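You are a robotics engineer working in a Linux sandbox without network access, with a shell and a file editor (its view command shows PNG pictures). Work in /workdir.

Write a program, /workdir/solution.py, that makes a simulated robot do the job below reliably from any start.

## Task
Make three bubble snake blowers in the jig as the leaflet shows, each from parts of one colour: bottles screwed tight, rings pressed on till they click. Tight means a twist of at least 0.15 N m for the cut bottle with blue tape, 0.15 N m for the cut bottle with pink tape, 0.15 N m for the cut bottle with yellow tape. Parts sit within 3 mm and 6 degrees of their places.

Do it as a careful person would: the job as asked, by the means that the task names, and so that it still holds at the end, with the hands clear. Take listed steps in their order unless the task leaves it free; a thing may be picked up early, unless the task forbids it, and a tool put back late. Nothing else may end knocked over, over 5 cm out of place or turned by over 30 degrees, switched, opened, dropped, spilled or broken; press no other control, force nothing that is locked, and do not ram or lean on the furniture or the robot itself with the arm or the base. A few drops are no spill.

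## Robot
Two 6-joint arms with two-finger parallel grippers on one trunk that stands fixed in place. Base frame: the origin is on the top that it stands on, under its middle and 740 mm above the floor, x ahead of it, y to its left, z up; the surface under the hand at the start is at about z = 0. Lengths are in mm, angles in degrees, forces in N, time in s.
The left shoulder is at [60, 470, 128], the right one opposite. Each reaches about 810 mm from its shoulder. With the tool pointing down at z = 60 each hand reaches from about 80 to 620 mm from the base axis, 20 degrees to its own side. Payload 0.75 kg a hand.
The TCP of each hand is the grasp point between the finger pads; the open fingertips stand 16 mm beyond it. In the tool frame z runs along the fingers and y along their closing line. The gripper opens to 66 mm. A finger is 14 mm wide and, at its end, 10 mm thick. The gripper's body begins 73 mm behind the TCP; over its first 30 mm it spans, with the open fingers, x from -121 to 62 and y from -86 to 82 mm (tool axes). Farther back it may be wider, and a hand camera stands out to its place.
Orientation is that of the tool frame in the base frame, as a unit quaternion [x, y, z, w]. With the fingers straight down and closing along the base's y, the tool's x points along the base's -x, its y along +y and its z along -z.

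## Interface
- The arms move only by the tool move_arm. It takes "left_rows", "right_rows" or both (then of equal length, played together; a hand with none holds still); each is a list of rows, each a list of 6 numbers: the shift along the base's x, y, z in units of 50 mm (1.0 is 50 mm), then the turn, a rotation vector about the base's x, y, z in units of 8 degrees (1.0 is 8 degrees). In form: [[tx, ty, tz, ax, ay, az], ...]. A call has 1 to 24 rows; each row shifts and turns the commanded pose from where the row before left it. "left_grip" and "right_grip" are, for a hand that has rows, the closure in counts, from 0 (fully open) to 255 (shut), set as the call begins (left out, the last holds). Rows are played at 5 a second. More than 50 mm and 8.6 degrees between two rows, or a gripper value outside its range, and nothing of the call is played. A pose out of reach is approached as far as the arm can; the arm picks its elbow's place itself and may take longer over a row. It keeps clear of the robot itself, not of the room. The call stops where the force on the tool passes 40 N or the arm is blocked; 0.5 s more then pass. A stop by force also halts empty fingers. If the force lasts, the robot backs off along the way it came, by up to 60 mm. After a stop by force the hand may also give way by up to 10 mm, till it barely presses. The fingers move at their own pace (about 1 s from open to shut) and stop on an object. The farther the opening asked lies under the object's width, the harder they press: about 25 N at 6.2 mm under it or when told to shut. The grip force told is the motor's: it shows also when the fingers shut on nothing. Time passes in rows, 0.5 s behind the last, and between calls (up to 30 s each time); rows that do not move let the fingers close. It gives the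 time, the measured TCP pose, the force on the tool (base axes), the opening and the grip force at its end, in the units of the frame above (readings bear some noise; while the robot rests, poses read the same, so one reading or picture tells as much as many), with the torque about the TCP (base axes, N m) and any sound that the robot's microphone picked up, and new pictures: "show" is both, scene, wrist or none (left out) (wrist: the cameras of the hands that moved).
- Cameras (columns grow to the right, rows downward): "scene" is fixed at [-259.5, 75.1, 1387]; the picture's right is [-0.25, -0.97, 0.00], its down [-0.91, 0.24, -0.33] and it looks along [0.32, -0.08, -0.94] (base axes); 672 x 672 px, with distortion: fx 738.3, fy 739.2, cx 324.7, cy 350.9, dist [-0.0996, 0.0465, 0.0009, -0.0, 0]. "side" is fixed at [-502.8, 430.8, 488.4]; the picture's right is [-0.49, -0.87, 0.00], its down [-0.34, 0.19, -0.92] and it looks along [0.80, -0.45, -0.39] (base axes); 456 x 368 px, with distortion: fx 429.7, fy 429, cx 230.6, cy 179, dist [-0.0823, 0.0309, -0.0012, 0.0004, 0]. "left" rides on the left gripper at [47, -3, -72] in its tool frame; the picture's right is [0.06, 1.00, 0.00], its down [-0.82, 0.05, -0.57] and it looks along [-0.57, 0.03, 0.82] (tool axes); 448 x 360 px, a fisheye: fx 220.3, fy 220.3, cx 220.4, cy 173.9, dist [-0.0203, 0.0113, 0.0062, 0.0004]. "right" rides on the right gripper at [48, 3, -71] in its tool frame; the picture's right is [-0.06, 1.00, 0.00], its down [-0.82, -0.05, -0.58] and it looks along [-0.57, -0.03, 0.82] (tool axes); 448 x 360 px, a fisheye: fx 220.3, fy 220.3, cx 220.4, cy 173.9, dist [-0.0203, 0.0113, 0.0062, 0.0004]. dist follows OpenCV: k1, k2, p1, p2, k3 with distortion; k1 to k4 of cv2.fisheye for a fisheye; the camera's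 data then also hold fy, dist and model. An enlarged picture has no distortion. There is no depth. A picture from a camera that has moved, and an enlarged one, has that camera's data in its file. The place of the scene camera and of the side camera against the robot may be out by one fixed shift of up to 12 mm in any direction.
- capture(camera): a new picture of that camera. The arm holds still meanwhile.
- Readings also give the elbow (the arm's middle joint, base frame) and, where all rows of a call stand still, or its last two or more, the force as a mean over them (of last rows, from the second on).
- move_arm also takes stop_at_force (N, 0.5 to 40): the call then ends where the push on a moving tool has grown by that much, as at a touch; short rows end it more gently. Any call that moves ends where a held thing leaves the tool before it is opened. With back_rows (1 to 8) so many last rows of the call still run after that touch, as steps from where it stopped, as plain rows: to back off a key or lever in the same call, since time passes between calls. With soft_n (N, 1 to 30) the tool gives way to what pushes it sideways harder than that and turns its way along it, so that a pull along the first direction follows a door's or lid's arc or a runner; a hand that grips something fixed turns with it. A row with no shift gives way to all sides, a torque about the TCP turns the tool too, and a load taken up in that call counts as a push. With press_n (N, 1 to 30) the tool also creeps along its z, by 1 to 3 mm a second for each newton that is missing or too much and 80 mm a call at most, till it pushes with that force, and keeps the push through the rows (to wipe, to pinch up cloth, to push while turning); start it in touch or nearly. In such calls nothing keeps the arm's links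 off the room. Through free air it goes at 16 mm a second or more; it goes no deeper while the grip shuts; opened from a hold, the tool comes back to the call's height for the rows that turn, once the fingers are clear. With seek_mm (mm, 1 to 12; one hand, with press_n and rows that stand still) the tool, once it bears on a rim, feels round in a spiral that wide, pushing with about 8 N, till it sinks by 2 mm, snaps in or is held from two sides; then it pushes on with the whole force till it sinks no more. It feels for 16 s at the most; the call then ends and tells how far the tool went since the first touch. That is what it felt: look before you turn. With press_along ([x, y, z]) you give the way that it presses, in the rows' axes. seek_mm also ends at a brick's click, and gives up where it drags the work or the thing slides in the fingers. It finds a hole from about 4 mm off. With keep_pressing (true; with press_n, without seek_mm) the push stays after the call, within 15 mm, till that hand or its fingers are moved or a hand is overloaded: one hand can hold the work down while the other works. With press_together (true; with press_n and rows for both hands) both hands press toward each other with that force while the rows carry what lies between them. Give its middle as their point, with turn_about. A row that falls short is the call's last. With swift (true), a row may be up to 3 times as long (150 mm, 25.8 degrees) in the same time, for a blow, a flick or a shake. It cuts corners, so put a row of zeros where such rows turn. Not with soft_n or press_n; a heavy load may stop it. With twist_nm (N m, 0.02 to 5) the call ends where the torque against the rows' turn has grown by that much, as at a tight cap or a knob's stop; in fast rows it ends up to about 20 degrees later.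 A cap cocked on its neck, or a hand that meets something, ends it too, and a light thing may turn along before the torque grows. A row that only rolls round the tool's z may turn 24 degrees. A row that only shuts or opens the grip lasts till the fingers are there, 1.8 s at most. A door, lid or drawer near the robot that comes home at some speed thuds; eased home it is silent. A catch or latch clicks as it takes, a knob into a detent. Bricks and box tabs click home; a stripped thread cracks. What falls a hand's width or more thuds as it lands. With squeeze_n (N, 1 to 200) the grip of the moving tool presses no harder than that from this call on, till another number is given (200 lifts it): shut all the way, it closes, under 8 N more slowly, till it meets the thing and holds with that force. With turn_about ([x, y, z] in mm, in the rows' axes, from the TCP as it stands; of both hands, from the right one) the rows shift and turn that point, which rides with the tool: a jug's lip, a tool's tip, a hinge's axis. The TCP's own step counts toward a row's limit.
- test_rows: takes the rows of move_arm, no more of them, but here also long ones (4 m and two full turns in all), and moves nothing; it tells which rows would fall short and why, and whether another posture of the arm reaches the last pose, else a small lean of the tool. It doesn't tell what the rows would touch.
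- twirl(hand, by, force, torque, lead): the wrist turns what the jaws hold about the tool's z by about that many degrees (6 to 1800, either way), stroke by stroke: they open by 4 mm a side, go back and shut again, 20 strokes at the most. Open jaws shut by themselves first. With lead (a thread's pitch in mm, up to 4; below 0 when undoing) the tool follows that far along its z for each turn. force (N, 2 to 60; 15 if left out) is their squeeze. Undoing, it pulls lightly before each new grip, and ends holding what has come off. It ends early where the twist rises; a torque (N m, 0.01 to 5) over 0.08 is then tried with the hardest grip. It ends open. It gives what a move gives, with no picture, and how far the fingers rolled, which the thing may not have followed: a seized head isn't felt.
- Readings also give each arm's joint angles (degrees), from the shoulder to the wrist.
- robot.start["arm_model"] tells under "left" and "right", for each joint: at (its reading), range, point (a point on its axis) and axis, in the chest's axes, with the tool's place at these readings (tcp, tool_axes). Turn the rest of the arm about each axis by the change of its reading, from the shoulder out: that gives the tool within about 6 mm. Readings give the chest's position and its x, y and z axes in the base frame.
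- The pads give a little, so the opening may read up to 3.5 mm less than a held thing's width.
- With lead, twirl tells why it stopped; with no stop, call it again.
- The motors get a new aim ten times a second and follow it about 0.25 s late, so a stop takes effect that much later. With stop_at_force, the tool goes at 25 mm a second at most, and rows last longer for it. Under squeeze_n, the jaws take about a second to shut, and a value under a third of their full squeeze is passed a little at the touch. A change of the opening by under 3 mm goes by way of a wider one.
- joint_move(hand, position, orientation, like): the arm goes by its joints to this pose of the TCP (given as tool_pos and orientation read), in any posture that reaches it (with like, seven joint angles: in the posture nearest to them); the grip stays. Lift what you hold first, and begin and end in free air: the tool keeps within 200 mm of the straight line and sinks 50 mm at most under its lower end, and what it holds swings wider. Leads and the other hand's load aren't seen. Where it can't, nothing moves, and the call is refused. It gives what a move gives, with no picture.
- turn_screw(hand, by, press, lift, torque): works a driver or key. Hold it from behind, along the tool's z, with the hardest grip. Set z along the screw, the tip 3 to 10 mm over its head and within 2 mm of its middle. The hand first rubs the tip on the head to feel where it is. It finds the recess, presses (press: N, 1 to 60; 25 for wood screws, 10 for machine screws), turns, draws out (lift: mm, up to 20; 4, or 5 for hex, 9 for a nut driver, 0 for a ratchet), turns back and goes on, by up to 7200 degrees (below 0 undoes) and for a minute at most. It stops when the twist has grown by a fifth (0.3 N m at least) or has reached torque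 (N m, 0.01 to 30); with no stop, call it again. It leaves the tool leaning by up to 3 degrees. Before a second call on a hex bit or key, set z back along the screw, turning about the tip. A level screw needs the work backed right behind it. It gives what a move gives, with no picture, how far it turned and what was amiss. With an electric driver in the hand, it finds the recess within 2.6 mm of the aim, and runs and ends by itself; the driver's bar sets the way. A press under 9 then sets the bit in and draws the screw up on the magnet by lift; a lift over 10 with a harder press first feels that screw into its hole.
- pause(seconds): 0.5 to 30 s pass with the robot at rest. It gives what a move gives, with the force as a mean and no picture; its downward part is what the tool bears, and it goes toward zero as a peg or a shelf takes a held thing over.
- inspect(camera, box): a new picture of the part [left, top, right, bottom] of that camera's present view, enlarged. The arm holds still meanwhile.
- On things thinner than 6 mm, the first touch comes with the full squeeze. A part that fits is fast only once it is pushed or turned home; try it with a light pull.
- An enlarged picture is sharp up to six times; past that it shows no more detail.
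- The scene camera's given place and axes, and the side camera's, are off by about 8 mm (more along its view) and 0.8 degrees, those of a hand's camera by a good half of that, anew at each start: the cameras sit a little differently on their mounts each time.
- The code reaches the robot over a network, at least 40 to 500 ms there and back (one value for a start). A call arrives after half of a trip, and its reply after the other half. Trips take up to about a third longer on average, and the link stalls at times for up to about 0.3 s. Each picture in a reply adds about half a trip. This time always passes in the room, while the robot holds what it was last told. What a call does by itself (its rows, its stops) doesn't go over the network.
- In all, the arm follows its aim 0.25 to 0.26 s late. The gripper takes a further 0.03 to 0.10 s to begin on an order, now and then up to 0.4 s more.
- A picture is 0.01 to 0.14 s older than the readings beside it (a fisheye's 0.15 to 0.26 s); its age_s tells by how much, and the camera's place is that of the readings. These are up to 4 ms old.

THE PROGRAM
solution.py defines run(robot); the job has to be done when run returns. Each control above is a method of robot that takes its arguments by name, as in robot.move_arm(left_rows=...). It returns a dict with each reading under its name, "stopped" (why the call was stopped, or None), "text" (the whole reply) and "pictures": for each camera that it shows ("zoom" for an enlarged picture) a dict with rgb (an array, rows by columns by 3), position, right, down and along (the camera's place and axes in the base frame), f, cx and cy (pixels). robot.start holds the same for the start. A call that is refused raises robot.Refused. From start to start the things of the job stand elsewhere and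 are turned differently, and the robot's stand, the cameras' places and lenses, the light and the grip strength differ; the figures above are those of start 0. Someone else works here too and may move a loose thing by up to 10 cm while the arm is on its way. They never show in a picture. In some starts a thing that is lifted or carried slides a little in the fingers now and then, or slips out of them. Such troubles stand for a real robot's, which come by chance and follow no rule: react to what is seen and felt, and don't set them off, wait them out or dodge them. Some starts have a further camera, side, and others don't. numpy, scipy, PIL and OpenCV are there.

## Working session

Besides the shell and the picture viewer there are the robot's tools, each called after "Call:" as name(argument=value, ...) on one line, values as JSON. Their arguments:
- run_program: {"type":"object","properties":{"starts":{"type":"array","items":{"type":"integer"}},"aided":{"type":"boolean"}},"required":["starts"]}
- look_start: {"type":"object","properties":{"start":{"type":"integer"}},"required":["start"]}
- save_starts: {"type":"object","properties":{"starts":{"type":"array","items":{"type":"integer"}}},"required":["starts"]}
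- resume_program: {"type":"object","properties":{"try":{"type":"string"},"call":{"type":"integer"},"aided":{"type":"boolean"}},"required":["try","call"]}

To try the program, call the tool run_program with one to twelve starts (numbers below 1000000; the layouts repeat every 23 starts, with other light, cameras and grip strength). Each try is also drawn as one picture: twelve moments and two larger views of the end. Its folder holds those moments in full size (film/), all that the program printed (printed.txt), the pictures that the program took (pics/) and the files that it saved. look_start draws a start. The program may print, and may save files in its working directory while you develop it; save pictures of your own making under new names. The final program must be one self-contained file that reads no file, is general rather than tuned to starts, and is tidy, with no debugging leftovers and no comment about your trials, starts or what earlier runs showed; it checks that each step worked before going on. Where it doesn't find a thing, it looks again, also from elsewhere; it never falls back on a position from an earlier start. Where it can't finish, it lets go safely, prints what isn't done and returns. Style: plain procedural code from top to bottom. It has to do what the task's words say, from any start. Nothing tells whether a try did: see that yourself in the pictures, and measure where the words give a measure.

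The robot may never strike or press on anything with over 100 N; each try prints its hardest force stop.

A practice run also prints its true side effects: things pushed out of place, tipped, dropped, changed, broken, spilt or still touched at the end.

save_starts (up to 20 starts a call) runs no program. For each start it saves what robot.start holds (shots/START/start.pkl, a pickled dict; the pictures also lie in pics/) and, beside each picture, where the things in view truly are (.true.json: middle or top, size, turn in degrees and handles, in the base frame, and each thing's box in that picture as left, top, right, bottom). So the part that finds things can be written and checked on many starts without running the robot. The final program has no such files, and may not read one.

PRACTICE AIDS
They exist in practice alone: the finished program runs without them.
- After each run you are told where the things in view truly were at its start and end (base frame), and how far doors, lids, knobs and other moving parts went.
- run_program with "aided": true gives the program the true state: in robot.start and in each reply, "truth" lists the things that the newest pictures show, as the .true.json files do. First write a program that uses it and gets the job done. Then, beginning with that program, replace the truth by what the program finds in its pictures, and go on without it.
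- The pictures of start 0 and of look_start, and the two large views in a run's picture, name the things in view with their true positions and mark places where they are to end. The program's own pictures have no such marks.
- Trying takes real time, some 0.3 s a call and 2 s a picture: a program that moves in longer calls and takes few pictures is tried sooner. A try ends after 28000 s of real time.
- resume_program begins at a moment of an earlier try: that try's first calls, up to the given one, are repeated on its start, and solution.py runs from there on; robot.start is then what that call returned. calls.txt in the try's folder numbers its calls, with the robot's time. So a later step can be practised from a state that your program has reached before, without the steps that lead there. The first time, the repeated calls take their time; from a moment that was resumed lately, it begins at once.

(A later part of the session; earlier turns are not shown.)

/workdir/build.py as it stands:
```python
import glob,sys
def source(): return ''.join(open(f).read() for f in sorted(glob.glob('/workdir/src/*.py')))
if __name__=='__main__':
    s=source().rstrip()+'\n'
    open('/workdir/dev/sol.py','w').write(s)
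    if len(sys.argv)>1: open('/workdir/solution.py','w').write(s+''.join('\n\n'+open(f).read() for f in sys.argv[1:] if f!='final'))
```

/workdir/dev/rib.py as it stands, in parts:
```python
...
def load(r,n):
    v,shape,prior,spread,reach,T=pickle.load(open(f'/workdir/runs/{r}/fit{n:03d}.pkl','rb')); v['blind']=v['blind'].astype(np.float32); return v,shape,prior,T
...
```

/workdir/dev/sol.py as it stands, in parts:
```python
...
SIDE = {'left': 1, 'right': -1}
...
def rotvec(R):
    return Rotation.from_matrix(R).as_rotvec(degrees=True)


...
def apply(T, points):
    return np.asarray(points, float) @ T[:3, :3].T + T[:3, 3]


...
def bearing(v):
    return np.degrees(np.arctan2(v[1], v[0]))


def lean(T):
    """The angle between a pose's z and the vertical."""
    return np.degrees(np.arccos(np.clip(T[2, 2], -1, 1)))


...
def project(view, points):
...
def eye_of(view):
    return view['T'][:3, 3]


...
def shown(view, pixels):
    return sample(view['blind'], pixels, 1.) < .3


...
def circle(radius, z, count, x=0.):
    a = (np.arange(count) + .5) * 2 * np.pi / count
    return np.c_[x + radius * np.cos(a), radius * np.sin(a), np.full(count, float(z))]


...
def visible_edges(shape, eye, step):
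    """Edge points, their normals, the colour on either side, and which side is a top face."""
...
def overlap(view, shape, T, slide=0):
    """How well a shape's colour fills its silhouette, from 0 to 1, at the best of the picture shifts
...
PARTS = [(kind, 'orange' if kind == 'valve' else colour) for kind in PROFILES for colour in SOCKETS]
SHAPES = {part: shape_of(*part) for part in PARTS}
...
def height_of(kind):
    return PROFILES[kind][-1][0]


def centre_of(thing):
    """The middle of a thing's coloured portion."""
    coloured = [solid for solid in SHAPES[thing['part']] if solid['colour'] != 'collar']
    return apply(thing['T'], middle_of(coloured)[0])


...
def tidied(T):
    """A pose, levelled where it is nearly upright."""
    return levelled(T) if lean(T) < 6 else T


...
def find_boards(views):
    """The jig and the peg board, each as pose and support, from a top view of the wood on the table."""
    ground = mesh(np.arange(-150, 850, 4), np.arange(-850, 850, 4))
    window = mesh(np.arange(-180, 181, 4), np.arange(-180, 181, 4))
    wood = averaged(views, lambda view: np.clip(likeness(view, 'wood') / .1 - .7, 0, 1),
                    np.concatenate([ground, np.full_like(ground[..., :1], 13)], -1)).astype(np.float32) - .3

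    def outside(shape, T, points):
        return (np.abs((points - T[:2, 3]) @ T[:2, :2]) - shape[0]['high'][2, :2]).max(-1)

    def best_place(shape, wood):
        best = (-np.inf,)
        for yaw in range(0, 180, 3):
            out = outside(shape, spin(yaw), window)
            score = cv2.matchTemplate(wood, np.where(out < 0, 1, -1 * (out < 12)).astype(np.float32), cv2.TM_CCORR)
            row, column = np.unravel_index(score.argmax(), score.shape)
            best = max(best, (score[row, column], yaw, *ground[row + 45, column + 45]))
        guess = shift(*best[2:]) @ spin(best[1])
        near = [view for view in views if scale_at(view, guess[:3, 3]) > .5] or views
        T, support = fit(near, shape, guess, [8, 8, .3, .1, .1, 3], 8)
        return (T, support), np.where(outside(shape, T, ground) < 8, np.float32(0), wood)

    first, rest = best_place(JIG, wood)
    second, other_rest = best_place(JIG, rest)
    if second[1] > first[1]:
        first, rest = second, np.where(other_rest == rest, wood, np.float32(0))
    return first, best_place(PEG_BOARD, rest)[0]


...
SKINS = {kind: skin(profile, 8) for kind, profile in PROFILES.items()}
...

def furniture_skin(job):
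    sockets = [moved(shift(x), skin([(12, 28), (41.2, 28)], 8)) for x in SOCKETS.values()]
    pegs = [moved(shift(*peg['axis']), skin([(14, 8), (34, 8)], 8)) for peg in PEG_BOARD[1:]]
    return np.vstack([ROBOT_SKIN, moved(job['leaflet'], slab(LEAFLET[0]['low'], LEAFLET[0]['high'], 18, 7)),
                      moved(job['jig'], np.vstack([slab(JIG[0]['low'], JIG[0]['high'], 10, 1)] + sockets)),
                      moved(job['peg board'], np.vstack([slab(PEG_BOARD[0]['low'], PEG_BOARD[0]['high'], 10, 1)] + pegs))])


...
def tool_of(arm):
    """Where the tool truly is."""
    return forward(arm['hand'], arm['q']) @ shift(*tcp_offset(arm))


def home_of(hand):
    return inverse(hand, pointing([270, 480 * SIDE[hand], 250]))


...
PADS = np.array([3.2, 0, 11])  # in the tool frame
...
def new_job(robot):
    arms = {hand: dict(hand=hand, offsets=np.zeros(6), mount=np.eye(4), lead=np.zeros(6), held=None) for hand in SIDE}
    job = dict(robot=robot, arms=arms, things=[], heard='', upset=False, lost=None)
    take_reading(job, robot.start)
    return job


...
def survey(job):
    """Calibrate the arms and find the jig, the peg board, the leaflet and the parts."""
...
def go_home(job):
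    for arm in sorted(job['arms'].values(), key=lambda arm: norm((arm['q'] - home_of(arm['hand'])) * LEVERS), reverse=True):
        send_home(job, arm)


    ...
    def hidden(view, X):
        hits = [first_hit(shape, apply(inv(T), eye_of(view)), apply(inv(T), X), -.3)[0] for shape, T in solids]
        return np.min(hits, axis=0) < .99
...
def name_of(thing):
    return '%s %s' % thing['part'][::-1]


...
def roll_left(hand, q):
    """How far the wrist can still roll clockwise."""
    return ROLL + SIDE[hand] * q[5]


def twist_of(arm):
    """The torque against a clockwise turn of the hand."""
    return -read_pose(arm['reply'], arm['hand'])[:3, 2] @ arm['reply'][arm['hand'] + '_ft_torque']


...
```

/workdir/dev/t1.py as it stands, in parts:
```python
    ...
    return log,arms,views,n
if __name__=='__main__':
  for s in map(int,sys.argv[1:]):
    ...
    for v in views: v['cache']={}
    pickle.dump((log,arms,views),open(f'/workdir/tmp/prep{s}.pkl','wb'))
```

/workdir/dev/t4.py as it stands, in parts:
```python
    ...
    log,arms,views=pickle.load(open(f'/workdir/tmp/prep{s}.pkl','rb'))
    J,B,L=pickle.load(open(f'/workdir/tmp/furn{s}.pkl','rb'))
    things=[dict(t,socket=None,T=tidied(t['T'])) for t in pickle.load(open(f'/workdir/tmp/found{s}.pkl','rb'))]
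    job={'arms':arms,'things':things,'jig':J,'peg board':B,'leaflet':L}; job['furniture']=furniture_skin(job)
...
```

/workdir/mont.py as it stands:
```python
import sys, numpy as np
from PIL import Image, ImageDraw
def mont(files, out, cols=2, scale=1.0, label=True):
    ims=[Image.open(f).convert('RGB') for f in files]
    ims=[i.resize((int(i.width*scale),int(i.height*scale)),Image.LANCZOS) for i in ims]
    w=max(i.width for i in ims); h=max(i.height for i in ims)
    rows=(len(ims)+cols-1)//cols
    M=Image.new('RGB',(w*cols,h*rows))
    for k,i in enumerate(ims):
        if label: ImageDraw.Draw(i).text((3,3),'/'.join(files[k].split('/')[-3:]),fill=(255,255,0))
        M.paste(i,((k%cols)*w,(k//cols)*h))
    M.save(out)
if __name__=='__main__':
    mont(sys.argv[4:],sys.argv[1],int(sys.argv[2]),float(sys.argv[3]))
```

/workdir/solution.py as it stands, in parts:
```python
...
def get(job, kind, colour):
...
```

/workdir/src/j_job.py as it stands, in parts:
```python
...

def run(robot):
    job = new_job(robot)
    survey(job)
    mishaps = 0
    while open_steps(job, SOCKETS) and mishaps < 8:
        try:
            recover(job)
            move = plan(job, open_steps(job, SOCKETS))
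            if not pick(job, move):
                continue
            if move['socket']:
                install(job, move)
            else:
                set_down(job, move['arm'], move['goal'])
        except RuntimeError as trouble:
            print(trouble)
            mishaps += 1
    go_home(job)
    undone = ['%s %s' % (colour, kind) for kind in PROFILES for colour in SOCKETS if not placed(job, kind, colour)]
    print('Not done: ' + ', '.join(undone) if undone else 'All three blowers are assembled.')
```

```bash
cd /workdir && df -h /workdir | tail -1; du -sh runs; python3 - <<'E'
def sub(path,a,b):
    s=open(path).read(); assert s.count(a)==1,(path,a,s.count(a)); open(path,'w').write(s.replace(a,b))
sub('src/j_job.py','''def run(robot):
    job = new_job(robot)
    survey(job)
    mishaps = 0
''','''def assemble(job):
    mishaps = 0
''')
sub('src/j_job.py','''    go_home(job)
    undone''','''

def run(robot):
    job = new_job(robot)
    survey(job)
    assemble(job)
    go_home(job)
    undone''')
E
cat > dev/harness.py <<'E'
import pickle, time, sys, os, traceback
np.set_printoptions(precision=1, suppress=True, linewidth=220)
LOG = None; SPY = None
def log(*a):
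    global LOG
    LOG = LOG or open('log.txt', 'w')
    _print(*a, file=LOG, flush=True)
_print = print
def print(*a):
    log('PRINT', *a)
    if not str(a[0]).endswith('N m'): _print('%.0fs' % SPY.t, *a)
def show_T(T): return '%s lean %s yaw %.1f' % (T[:3, 3], np.degrees(T[:2, 2]), bearing(T[:2, 0]))
class Spy:
    def __init__(s, robot, n=0):
        global SPY
        s.r, s.n, s.start, s.Refused, s.truth, s.pics, s.t = robot, n, robot.start, robot.Refused, [], 0, 0; SPY = s
    def __getattr__(s, name):
        f = getattr(s.r, name)
        def call(**kw):
            r = f(**kw); s.n += 1
            who = sys._getframe(1); chain = []
            while who and len(chain) < 4 and who.f_code.co_name != 'run':
                if who.f_code.co_name not in ('drive', 'wrapped', 'glide'): chain.append(who.f_code.co_name)
                who = who.f_back
            hands = [h for h in SIDE if h + '_rows' in kw or kw.get('hand') == h]
            args = {k: (len(v) if k.endswith('_rows') and isinstance(v, list) else v) for k, v in kw.items() if v != 'none' and k not in ('hand', 'press_along', 'box')}
            out = ''.join(' | %s F%s Tq%s w%.1f g%.0f' % (np.array(r[h + '_tool_pos']), np.array(r[h + '_contact_force']).round().astype(int), r[h + '_ft_torque'], r[h + '_gripper_width'], r[h + '_grip_force']) for h in hands)
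            more = {k: v for k, v in r.items() if not k.startswith(('left', 'right', 'chest', 'stopped')) and k not in ('t', 'pictures', 'truth', 'text', 'taken') and 'times; it' not in k}
            s.t = r.get('t', s.t); s.pics += len(r.get('pictures') or ())
            log('#%d %.0fs' % (s.n, s.t), '<'.join(chain[:2]), name if name != 'move_arm' else '', ' '.join('%s=%s' % x for x in args.items()), out, 'STOP ' + r['stopped'][:110] if r.get('stopped') else '', more or '')
            if r.get('pictures'): s.truth = r.get('truth') or []
            return r
        return call
def checkpoint(job):
    robot = job['robot']; job['robot'] = None
    for arm in job['arms'].values(): arm['reply'] = {k: v for k, v in arm['reply'].items() if k != 'pictures'}; arm['lens'] = dict(arm['lens'], rgb=None, cache={}, blind=arm['lens']['blind'].astype(np.uint8))
    pickle.dump((job, robot.n), open('ck_%d.pkl' % robot.n, 'wb')); job['robot'] = robot
    log('CHECKPOINT call', robot.n)
def restore(robot, path):
    job, n = pickle.load(open(path, 'rb')); job['robot'] = Spy(robot, n)
    return job
def watch(name, describe, before=None):
    f = globals()[name]
    def wrapped(*a, **k):
        if before: before(*a, **k)
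        r = f(*a, **k); text = describe(r, *a, **k)
        if text: log('   ', text)
        return r
    globals()[name] = wrapped
def pack(view): return dict(view, cache={}, rgb=cv2.imencode('.png', view['rgb'])[1], blind=cv2.imencode('.png', (view['blind'] * 255).astype(np.uint8))[1])
def versus(part, T):
    mid = apply(T, [0, 0, height_of(part[0]) / 2])
    c = [t for t in SPY.truth if part[0] in t['name'] and (part[1] == 'orange' or part[1] in t['name'])]
    if not c: return ''
    t = min(c, key=lambda t: norm(mid - t['centre']))
    return 'TRUE %s tilt %d err %s' % (np.array(t['centre']).astype(int), t['tilt'], mid - t['centre'])
def d_fit(r, views, shape, prior, spread, reach, hidden=None):
    if len(views) == 1 and views[0].get('model') != 'fisheye':
        im = views[0]['rgb'][..., ::-1].copy(); T = r[0]
        P = apply(T, visible_edges(shape, apply(inv(T), eye_of(views[0])), 1.2)[0])
        if hidden: P = P[~hidden(views[0], P)]
        px = project(views[0], P)
        for p, ok in zip(px, shown(views[0], px)):
            if np.abs(p).max() < 2000: cv2.circle(im, (int(p[0] * 16), int(p[1] * 16)), 10, (0, 255, 0) if ok else (0, 0, 255), -1, cv2.LINE_AA, 4)
        name = 'fit%04d' % SPY.n; cv2.imwrite(name + '.jpg', im)
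        part = next((p for p in PARTS if SHAPES[p][0] is shape[0]), None)
        who = sys._getframe(1)
        while who.f_code.co_name in ('wrapped', 'refit'): who = who.f_back
        pickle.dump(dict(view=pack(views[0]), part=part, shape=None if part else shape, prior=prior, spread=spread, reach=reach, T=T, truth=SPY.truth, who=who.f_code.co_name), open(name + '.pkl', 'wb'))
        return '%s %s %s sup %.2f match %.2f moved %s %s -> %s %s' % (name, who.f_code.co_name, '-'.join(part or ['socket']), r[1], overlap(views[0], SHAPES[part], T)[0] if part else 0, T[:3, 3] - prior[:3, 3], rotvec(T[:3, :3] @ prior[:3, :3].T), show_T(T), versus(part, T) if part else '')
watch('fit', d_fit)
watch('settle', lambda r, job, arm, goal, point=(0, 0, 0), within=0: 'settle %s miss %s %s' % (r, apply(tool_of(arm), point) - apply(goal, point), rotvec(tool_of(arm)[:3, :3] @ goal[:3, :3].T)))
watch('plan', lambda r, job, steps: 'PLAN %s at %s cost %.1f %s tilt %.0f socket %s -> %s cpu %.0f' % (r['thing']['part'], show_T(r['thing']['T']), r['cost'], r['arm']['hand'], 180 - lean(r['thing']['T'] @ r['grasp']), r['socket'], show_T(r['goal']), time.process_time()), lambda job, steps: checkpoint(job))
watch('lower', lambda r, job, arm, seat, h: 'lower to %.1f got %.1f off %s' % (h, r, arm['held']['T'][:2, 3] - seat[:2, 3]))
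watch('turn', lambda r, job, arm, seat, *a, **k: 'turn left %.0f twist %.2f off %s' % (roll_left(arm['hand'], arm['q']), twist_of(arm), apply(tool_of(arm), PADS) - seat[:3, 3]))
watch('stands_at', lambda r, job, arm, thing, seat: 'STANDS %s %s' % (r, name_of(thing)))
def d_find(r, views, wanted, known):
    pickle.dump(([pack(v) for v in views], list(wanted), known, r), open('find%04d.pkl' % SPY.n, 'wb'))
    return 'FOUND of %d: ' % len(wanted) + '; '.join('%s %s l%.0f m%.2f' % (name_of(t), centre_of(t).round(), lean(t['T']), t['merit']) for t in r)
watch('find_parts', d_find)
watch('calibrate', lambda r, arms, views: 'calibrated %s %s' % (r, [a['offsets'] for a in arms.values()]))
_run = run
def run(robot):
    try:
        if os.path.exists('/workdir/RESUME'):
            job = restore(robot, open('/workdir/RESUME').read().strip()); assemble(job); go_home(job)
        else: _run(Spy(robot))
    except BaseException:
        log('CRASH', traceback.format_exc()); raise
E
python3 build.py dev/harness.py; python3 mont.py tmp/a.png 2 1 shots/9/pics/000_scene.png shots/13/pics/000_scene.png
```

```text
/dev/vda        252G  2.5G   79G   3% /
616M	runs
```

View /workdir/tmp/a.png

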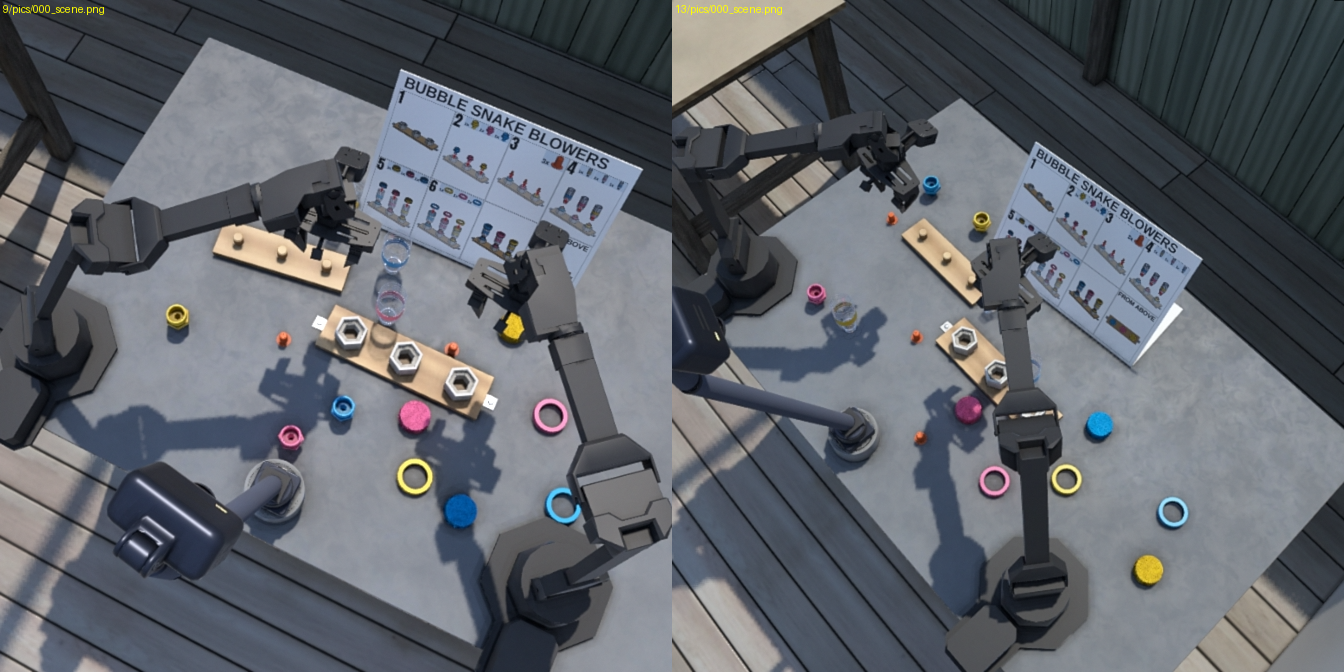

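```bash
cd /workdir/dev && cat > map.py <<'E'
from t1 import *
COL={'blue':(255,120,0),'pink':(180,80,255),'yellow':(0,200,220),'orange':(0,90,255)}
def draw(job,name,extra=None):
    im=np.full((760,1300,3),255,np.uint8); px=lambda p:(int(650-p[1]),int(700-p[0]))
    for p in job['furniture']: cv2.circle(im,px(p),1,(int(200-min(p[2],200)),)*3,-1)
    for t in job['things']:
        for p in apply(t['T'],SKINS[t['part'][0]][:,:3]): cv2.circle(im,px(p),1,COL[t['part'][1]],-1)
        cv2.putText(im,t['part'][0][0],px(centre_of(t)),0,.5,(0,0,0),1)
    for p in extra if extra is not None else []: cv2.circle(im,px(p),2,(0,160,0),-1)
    cv2.imwrite(name,im)
def job_of(s):
    log,arms,views=pickle.load(open(f'/workdir/tmp/prep{s}.pkl','rb'))
    J,B,L=pickle.load(open(f'/workdir/tmp/furn{s}.pkl','rb'))
    things=[dict(t,socket=None,T=tidied(t['T'])) for t in pickle.load(open(f'/workdir/tmp/found{s}.pkl','rb'))]
    job={'arms':arms,'things':things,'jig':J,'peg board':B,'leaflet':L}; job['furniture']=furniture_skin(job)
    for h,a in arms.items(): a.update(q=home_of(h),held=None,width=66)
    return job
if __name__=='__main__':
    for s in sys.argv[1:]: draw(job_of(int(s)),f'/workdir/tmp/m{s}.png')
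E
python3 map.py 9 13; cd ..; python3 mont.py tmp/a.png 1 .8 tmp/m9.png tmp/m13.png
```

```text
(no output)
```

View /workdir/tmp/a.png

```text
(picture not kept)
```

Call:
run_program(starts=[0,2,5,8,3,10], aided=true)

```text
start 0: the program ran to its end; ended at 1030 s after 563 calls; force stops 0; side effects: sb hood yellow is still touched; picture: runs/025_start0/film.png
truly, at the start (base frame, mm): blue mouthpiece middle [224.0, 190.0, 22.0], turned -105.0 degrees; one-way valve middle [369.0, -151.0, 13.0], turned 167.0 degrees; blue terry hood middle [492.0, -384.0, 11.0], turned -91.0 degrees; pink mouthpiece middle [267.0, 257.0, 22.0], turned -156.0 degrees; one-way valve middle [148.0, -60.0, 13.0], turned 31.0 degrees; pink terry hood middle [233.0, -104.0, 11.0], turned -154.0 degrees; yellow mouthpiece middle [92.0, 251.0, 22.0], turned -29.0 degrees; one-way valve middle [264.0, 114.0, 13.0], turned -115.0 degrees; yellow terry hood middle [269.0, -562.0, 11.0], turned 32.0 degrees; cut bottle with blue tape middle [488.0, 256.0, 58.0], turned 62.0 degrees; blue clamp ring middle [217.0, -196.0, 7.0], turned -90.0 degrees; cut bottle with pink tape middle [397.0, 62.0, 58.0], turned 50.0 degrees; pink clamp ring middle [184.0, -377.0, 7.0], turned 130.0 degrees; cut bottle with yellow tape middle [398.0, 143.0, 72.0], turned -126.0 degrees; yellow clamp ring middle [420.0, -247.0, 7.0], turned 65.0 degrees; peg board middle [384.0, 220.0, 17.0], turned -98.0 degrees
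truly, at the end (base frame, mm): blue mouthpiece middle [305.0, 5.0, 35.0], turned -93.0 degrees; one-way valve middle [306.0, -100.0, 56.0], turned -146.0 degrees; blue terry hood middle [492.0, -384.0, 11.0], turned -91.0 degrees; pink mouthpiece middle [305.0, -100.0, 35.0], turned -152.0 degrees; one-way valve middle [306.0, -205.0, 56.0], turned -14.0 degrees; pink terry hood middle [233.0, -104.0, 11.0], turned -154.0 degrees; yellow mouthpiece middle [305.0, -205.0, 35.0], turned 27.0 degrees; one-way valve middle [304.0, 5.0, 56.0], turned -130.0 degrees; yellow terry hood middle [266.0, -479.0, 244.0], turned 50.0 degrees; cut bottle with blue tape middle [305.0, 5.0, 103.0], turned 102.0 degrees; blue clamp ring middle [217.0, -196.0, 7.0], turned -90.0 degrees; cut bottle with pink tape middle [305.0, -100.0, 103.0], turned 45.0 degrees; pink clamp ring middle [184.0, -377.0, 7.0], turned 130.0 degrees; cut bottle with yellow tape middle [305.0, -205.0, 103.0], turned -117.0 degrees; yellow clamp ring middle [420.0, -247.0, 7.0], turned 65.0 degrees; peg board middle [384.0, 220.0, 17.0], turned -98.0 degrees
330s the blue bottle has slipped in the fingers
378s the blue bottle has slipped in the fingers
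861s the yellow bottle is not to be seen in the jig
892s the yellow bottle is not to be seen in the jig
923s the yellow bottle is not to be seen in the jig
957s the yellow bottle is not to be seen in the jig
988s the yellow bottle is not to be seen in the jig
1024s the yellow bottle is not to be seen in the jig
1030s Not done: blue hood, pink hood, yellow hood, blue ring, pink ring, yellow ring

start 2: the program ran to its end; ended at 737 s after 397 calls; force stops 0; side effects: sb tube yellow is still touched; picture: runs/025_start2/film.png
truly, at the start (base frame, mm): blue mouthpiece middle [142.0, 155.0, 22.0], turned 162.0 degrees; one-way valve middle [342.0, 324.0, 13.0], turned 67.0 degrees; blue terry hood middle [211.0, -27.0, 11.0], turned 4.0 degrees; pink mouthpiece middle [166.0, 233.0, 22.0], turned -68.0 degrees; one-way valve middle [206.0, 528.0, 13.0], turned -51.0 degrees; pink terry hood middle [440.0, -137.0, 11.0], turned 89.0 degrees; yellow mouthpiece middle [233.0, 152.0, 22.0], turned 77.0 degrees; one-way valve middle [262.0, 525.0, 13.0], turned -147.0 degrees; yellow terry hood middle [218.0, -198.0, 11.0], turned -137.0 degrees; cut bottle with blue tape middle [364.0, -33.0, 58.0], turned 57.0 degrees; blue clamp ring middle [434.0, -246.0, 7.0], turned 123.0 degrees; cut bottle with pink tape middle [362.0, 118.0, 58.0], turned -162.0 degrees; pink clamp ring middle [274.0, -294.0, 7.0], turned -149.0 degrees; cut bottle with yellow tape middle [233.0, 316.0, 58.0], turned -56.0 degrees; yellow clamp ring middle [216.0, -444.0, 7.0], turned 150.0 degrees; peg board middle [415.0, 390.0, 17.0], turned -90.0 degrees
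truly, at the end (base frame, mm): blue mouthpiece middle [305.0, 205.0, 35.0], turned -150.0 degrees; one-way valve middle [304.0, -5.0, 56.0], turned 74.0 degrees; blue terry hood middle [211.0, -27.0, 11.0], turned 4.0 degrees; pink mouthpiece middle [305.0, 100.0, 35.0], turned 27.0 degrees; one-way valve middle [305.0, 101.0, 56.0], turned 153.0 degrees; pink terry hood middle [440.0, -137.0, 11.0], turned 89.0 degrees; yellow mouthpiece middle [305.0, -5.0, 35.0], turned 90.0 degrees; one-way valve middle [305.0, 206.0, 56.0], turned 143.0 degrees; yellow terry hood middle [218.0, -198.0, 11.0], turned -137.0 degrees; cut bottle with blue tape middle [364.0, -33.0, 58.0], turned 57.0 degrees; blue clamp ring middle [434.0, -246.0, 7.0], turned 123.0 degrees; cut bottle with pink tape middle [305.0, 100.0, 103.0], turned -58.0 degrees; pink clamp ring middle [274.0, -294.0, 7.0], turned -149.0 degrees; cut bottle with yellow tape middle [272.0, 478.0, 212.0], turned -16.0 degrees; yellow clamp ring middle [216.0, -444.0, 7.0], turned 150.0 degrees; peg board middle [415.0, 390.0, 17.0], turned -90.0 degrees
136s the yellow mouthpiece does not sit right
466s no free way for the left arm
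501s no free way for the left arm
544s no free way for the left arm
579s no free way for the left arm
616s no free way for the left arm
655s no free way for the left arm
690s no free way for the left arm
726s no free way for the left arm
736s Not done: blue bottle, yellow bottle, blue hood, pink hood, yellow hood, blue ring, pink ring, yellow ring

start 5: the program ran to its end; ended at 1145 s after 495 calls; force stops 1, the hardest at 41 N; side effects: none; picture: runs/025_start5/film.png
truly, at the start (base frame, mm): blue mouthpiece middle [240.0, -24.0, 22.0], turned 1.0 degrees; one-way valve middle [244.0, 80.0, 13.0], turned 120.0 degrees; blue terry hood middle [331.0, -416.0, 11.0], turned 147.0 degrees; pink mouthpiece middle [86.0, -11.0, 22.0], turned -153.0 degrees; one-way valve middle [555.0, 301.0, 13.0], turned -36.0 degrees; pink terry hood middle [102.0, -599.0, 11.0], turned -106.0 degrees; yellow mouthpiece middle [223.0, 146.0, 22.0], turned -10.0 degrees; one-way valve middle [79.0, 102.0, 13.0], turned 9.0 degrees; yellow terry hood middle [216.0, -227.0, 11.0], turned 27.0 degrees; cut bottle with blue tape middle [366.0, -194.0, 58.0], turned 36.0 degrees; blue clamp ring middle [438.0, -311.0, 7.0], turned -38.0 degrees; cut bottle with pink tape middle [200.0, 288.0, 58.0], turned 96.0 degrees; pink clamp ring middle [439.0, -485.0, 7.0], turned -95.0 degrees; cut bottle with yellow tape middle [348.0, 261.0, 72.0], turned 110.0 degrees; yellow clamp ring middle [116.0, -183.0, 7.0], turned -158.0 degrees; peg board middle [323.0, 259.0, 17.0], turned -98.0 degrees
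truly, at the end (base frame, mm): blue mouthpiece middle [305.0, 5.0, 35.0], turned 30.0 degrees; one-way valve middle [304.0, 5.0, 56.0], turned 112.0 degrees; blue terry hood middle [331.0, -416.0, 11.0], turned 147.0 degrees; pink mouthpiece middle [305.0, -101.0, 35.0], turned -90.0 degrees; one-way valve middle [306.0, -102.0, 56.0], turned -108.0 degrees; pink terry hood middle [102.0, -599.0, 11.0], turned -106.0 degrees; yellow mouthpiece middle [305.0, -205.0, 35.0], turned -30.0 degrees; one-way valve middle [306.0, -204.0, 56.0], turned -1.0 degrees; yellow terry hood middle [216.0, -227.0, 11.0], turned 27.0 degrees; cut bottle with blue tape middle [305.0, 5.0, 103.0], turned 143.0 degrees; blue clamp ring middle [438.0, -311.0, 7.0], turned -38.0 degrees; cut bottle with pink tape middle [200.0, 288.0, 58.0], turned 96.0 degrees; pink clamp ring middle [439.0, -485.0, 7.0], turned -95.0 degrees; cut bottle with yellow tape middle [348.0, 261.0, 72.0], turned 110.0 degrees; yellow clamp ring middle [116.0, -183.0, 7.0], turned -158.0 degrees; peg board middle [323.0, 259.0, 17.0], turned -98.0 degrees
135s stopped in row 8 (right hand): the force on the tool passed its limit at 41 N (the readings are from after the stop); the commanded pose is now the measured one
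390s the orange valve does not go home
525s the orange valve does not go home
613s the blue bottle is not where it was
644s the blue bottle is not where it was
672s the blue bottle is not where it was
816s the blue bottle does not sit right
981s the pink bottle is not where it was
1142s the pink bottle is not where it was
1145s Not done: blue bottle, pink bottle, yellow bottle, blue hood, pink hood, yellow hood, blue ring, pink ring, yellow ring

start 8: the program ran to its end; ended at 411 s after 202 calls; force stops 0; side effects: none; picture: runs/025_start8/film.png
truly, at the start (base frame, mm): blue mouthpiece middle [199.0, 318.0, 22.0], turned 74.0 degrees; one-way valve middle [528.0, 73.0, 13.0], turned -130.0 degrees; blue terry hood middle [95.0, -73.0, 11.0], turned 82.0 degrees; pink mouthpiece middle [332.0, 198.0, 22.0], turned 28.0 degrees; one-way valve middle [334.0, 318.0, 13.0], turned -3.0 degrees; pink terry hood middle [206.0, 34.0, 11.0], turned 161.0 degrees; yellow mouthpiece middle [343.0, 404.0, 22.0], turned -70.0 degrees; one-way valve middle [272.0, 117.0, 13.0], turned -138.0 degrees; yellow terry hood middle [188.0, -380.0, 11.0], turned 18.0 degrees; cut bottle with blue tape middle [134.0, 127.0, 58.0], turned -18.0 degrees; blue clamp ring middle [227.0, -199.0, 7.0], turned 69.0 degrees; cut bottle with pink tape middle [224.0, 233.0, 58.0], turned 34.0 degrees; pink clamp ring middle [360.0, -568.0, 7.0], turned -72.0 degrees; cut bottle with yellow tape middle [362.0, 103.0, 58.0], turned 30.0 degrees; yellow clamp ring middle [380.0, -154.0, 7.0], turned 3.0 degrees; peg board middle [414.0, 196.0, 17.0], turned -91.0 degrees
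truly, at the end (base frame, mm): blue mouthpiece middle [304.0, 5.0, 35.0], turned 90.0 degrees; one-way valve middle [528.0, 73.0, 13.0], turned -130.0 degrees; blue terry hood middle [95.0, -73.0, 11.0], turned 82.0 degrees; pink mouthpiece middle [305.0, -100.0, 35.0], turned 30.0 degrees; one-way valve middle [305.0, 6.0, 56.0], turned -36.0 degrees; pink terry hood middle [206.0, 34.0, 11.0], turned 161.0 degrees; yellow mouthpiece middle [305.0, -205.0, 35.0], turned -28.0 degrees; one-way valve middle [304.0, -101.0, 56.0], turned -132.0 degrees; yellow terry hood middle [188.0, -380.0, 11.0], turned 18.0 degrees; cut bottle with blue tape middle [134.0, 127.0, 58.0], turned -18.0 degrees; blue clamp ring middle [407.0, -328.0, 7.0], turned 71.0 degrees; cut bottle with pink tape middle [224.0, 233.0, 58.0], turned 34.0 degrees; pink clamp ring middle [360.0, -568.0, 7.0], turned -72.0 degrees; cut bottle with yellow tape middle [362.0, 103.0, 58.0], turned 30.0 degrees; yellow clamp ring middle [121.0, -195.0, 7.0], turned 84.0 degrees; peg board middle [414.0, 196.0, 17.0], turned -91.0 degrees
176s the blue mouthpiece does not sit right
406s no way to take a valve to its place
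406s no way to take a valve to its place
406s no way to take a valve to its place
406s no way to take a valve to its place
406s no way to take a valve to its place
406s no way to take a valve to its place
406s no way to take a valve to its place
406s no way to take a valve to its place
411s Not done: yellow valve, blue bottle, pink bottle, yellow bottle, blue hood, pink hood, yellow hood, blue ring, pink ring, yellow ring

start 3: the program ran to its end; ended at 1667 s after 649 calls; force stops 0; side effects: sb tube blue is still touched; picture: runs/025_start3/film.png
truly, at the start (base frame, mm): blue mouthpiece middle [272.0, 294.0, 22.0], turned -103.0 degrees; one-way valve middle [93.0, 315.0, 13.0], turned 2.0 degrees; blue terry hood middle [281.0, -516.0, 11.0], turned 43.0 degrees; pink mouthpiece middle [166.0, 385.0, 22.0], turned 178.0 degrees; one-way valve middle [215.0, 132.0, 13.0], turned -113.0 degrees; pink terry hood middle [159.0, 19.0, 11.0], turned 54.0 degrees; yellow mouthpiece middle [155.0, 217.0, 22.0], turned -26.0 degrees; one-way valve middle [380.0, -6.0, 13.0], turned -43.0 degrees; yellow terry hood middle [188.0, -226.0, 11.0], turned 47.0 degrees; cut bottle with blue tape middle [156.0, 160.0, 24.0], turned -66.0 degrees; blue clamp ring middle [426.0, -188.0, 7.0], turned 141.0 degrees; cut bottle with pink tape middle [344.0, 366.0, 58.0], turned -65.0 degrees; pink clamp ring middle [326.0, -406.0, 7.0], turned 138.0 degrees; cut bottle with yellow tape middle [305.0, 250.0, 24.0], turned 94.0 degrees; yellow clamp ring middle [140.0, -83.0, 7.0], turned -37.0 degrees; peg board middle [426.0, 241.0, 17.0], turned -91.0 degrees
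truly, at the end (base frame, mm): blue mouthpiece middle [305.0, 56.0, 35.0], turned -90.0 degrees; one-way valve middle [305.0, -50.0, 56.0], turned -117.0 degrees; blue terry hood middle [281.0, -516.0, 11.0], turned 43.0 degrees; pink mouthpiece middle [305.0, -50.0, 35.0], turned 28.0 degrees; one-way valve middle [305.0, 56.0, 56.0], turned -101.0 degrees; pink terry hood middle [159.0, 17.0, 11.0], turned 54.0 degrees; yellow mouthpiece middle [305.0, -155.0, 35.0], turned 147.0 degrees; one-way valve middle [305.0, -156.0, 56.0], turned -16.0 degrees; yellow terry hood middle [188.0, -226.0, 11.0], turned 47.0 degrees; cut bottle with blue tape middle [267.0, 479.0, 204.0], turned 100.0 degrees; blue clamp ring middle [426.0, -188.0, 7.0], turned 141.0 degrees; cut bottle with pink tape middle [305.0, -50.0, 103.0], turned -17.0 degrees; pink clamp ring middle [326.0, -406.0, 7.0], turned 138.0 degrees; cut bottle with yellow tape middle [305.0, -155.0, 103.0], turned -3.0 degrees; yellow clamp ring middle [140.0, -83.0, 7.0], turned -37.0 degrees; peg board middle [426.0, 241.0, 17.0], turned -91.0 degrees
466s the blue bottle has slipped in the fingers
1369s the blue bottle has slipped in the fingers
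1413s the blue bottle has slipped in the fingers
1465s the blue bottle has slipped in the fingers
1510s the blue bottle has slipped in the fingers
1560s the blue bottle has slipped in the fingers
1611s the blue bottle has slipped in the fingers
1659s the blue bottle has slipped in the fingers
1667s Not done: blue bottle, blue hood, pink hood, yellow hood, blue ring, pink ring, yellow ring

start 10: the program ran to its end; ended at 752 s after 399 calls; force stops 0; side effects: sb tube blue is still touched; picture: runs/025_start10/film.png
truly, at the start (base frame, mm): blue mouthpiece middle [-2.0, 131.0, 22.0], turned 40.0 degrees; one-way valve middle [485.0, 96.0, 13.0], turned 164.0 degrees; blue terry hood middle [136.0, -145.0, 11.0], turned 75.0 degrees; pink mouthpiece middle [154.0, 305.0, 22.0], turned 85.0 degrees; one-way valve middle [240.0, 36.0, 13.0], turned -130.0 degrees; pink terry hood middle [143.0, 101.0, 11.0], turned -54.0 degrees; yellow mouthpiece middle [218.0, 462.0, 22.0], turned -83.0 degrees; one-way valve middle [509.0, 285.0, 13.0], turned -28.0 degrees; yellow terry hood middle [88.0, -233.0, 11.0], turned 131.0 degrees; cut bottle with blue tape middle [395.0, 87.0, 58.0], turned -132.0 degrees; blue clamp ring middle [246.0, -450.0, 7.0], turned 143.0 degrees; cut bottle with pink tape middle [367.0, 465.0, 58.0], turned 55.0 degrees; pink clamp ring middle [373.0, -357.0, 7.0], turned -124.0 degrees; cut bottle with yellow tape middle [232.0, 288.0, 58.0], turned -11.0 degrees; yellow clamp ring middle [440.0, -198.0, 7.0], turned 107.0 degrees; peg board middle [415.0, 290.0, 17.0], turned -90.0 degrees
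truly, at the end (base frame, mm): blue mouthpiece middle [305.0, 105.0, 35.0], turned 150.0 degrees; one-way valve middle [305.0, 0.0, 56.0], turned -125.0 degrees; blue terry hood middle [136.0, -145.0, 11.0], turned 75.0 degrees; pink mouthpiece middle [305.0, 0.0, 35.0], turned 30.0 degrees; one-way valve middle [305.0, -107.0, 56.0], turned -83.0 degrees; pink terry hood middle [143.0, 101.0, 11.0], turned -54.0 degrees; yellow mouthpiece middle [305.0, -106.0, 35.0], turned -30.0 degrees; one-way valve middle [305.0, 106.0, 56.0], turned -63.0 degrees; yellow terry hood middle [88.0, -233.0, 11.0], turned 131.0 degrees; cut bottle with blue tape middle [260.0, 477.0, 205.0], turned -78.0 degrees; blue clamp ring middle [246.0, -450.0, 7.0], turned 143.0 degrees; cut bottle with pink tape middle [367.0, 465.0, 58.0], turned 55.0 degrees; pink clamp ring middle [373.0, -357.0, 7.0], turned -124.0 degrees; cut bottle with yellow tape middle [232.0, 288.0, 58.0], turned -11.0 degrees; yellow clamp ring middle [440.0, -198.0, 7.0], turned 107.0 degrees; peg board middle [415.0, 290.0, 17.0], turned -90.0 degrees
217s the blue mouthpiece does not sit right
403s the blue bottle has slipped in the fingers
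449s the blue bottle has slipped in the fingers
498s the blue bottle has slipped in the fingers
548s the blue bottle has slipped in the fingers
599s the blue bottle has slipped in the fingers
641s the blue bottle has slipped in the fingers
695s the blue bottle has slipped in the fingers
745s the blue bottle has slipped in the fingers
752s Not done: blue bottle, pink bottle, yellow bottle, blue hood, pink hood, yellow hood, blue ring, pink ring, yellow ring
```

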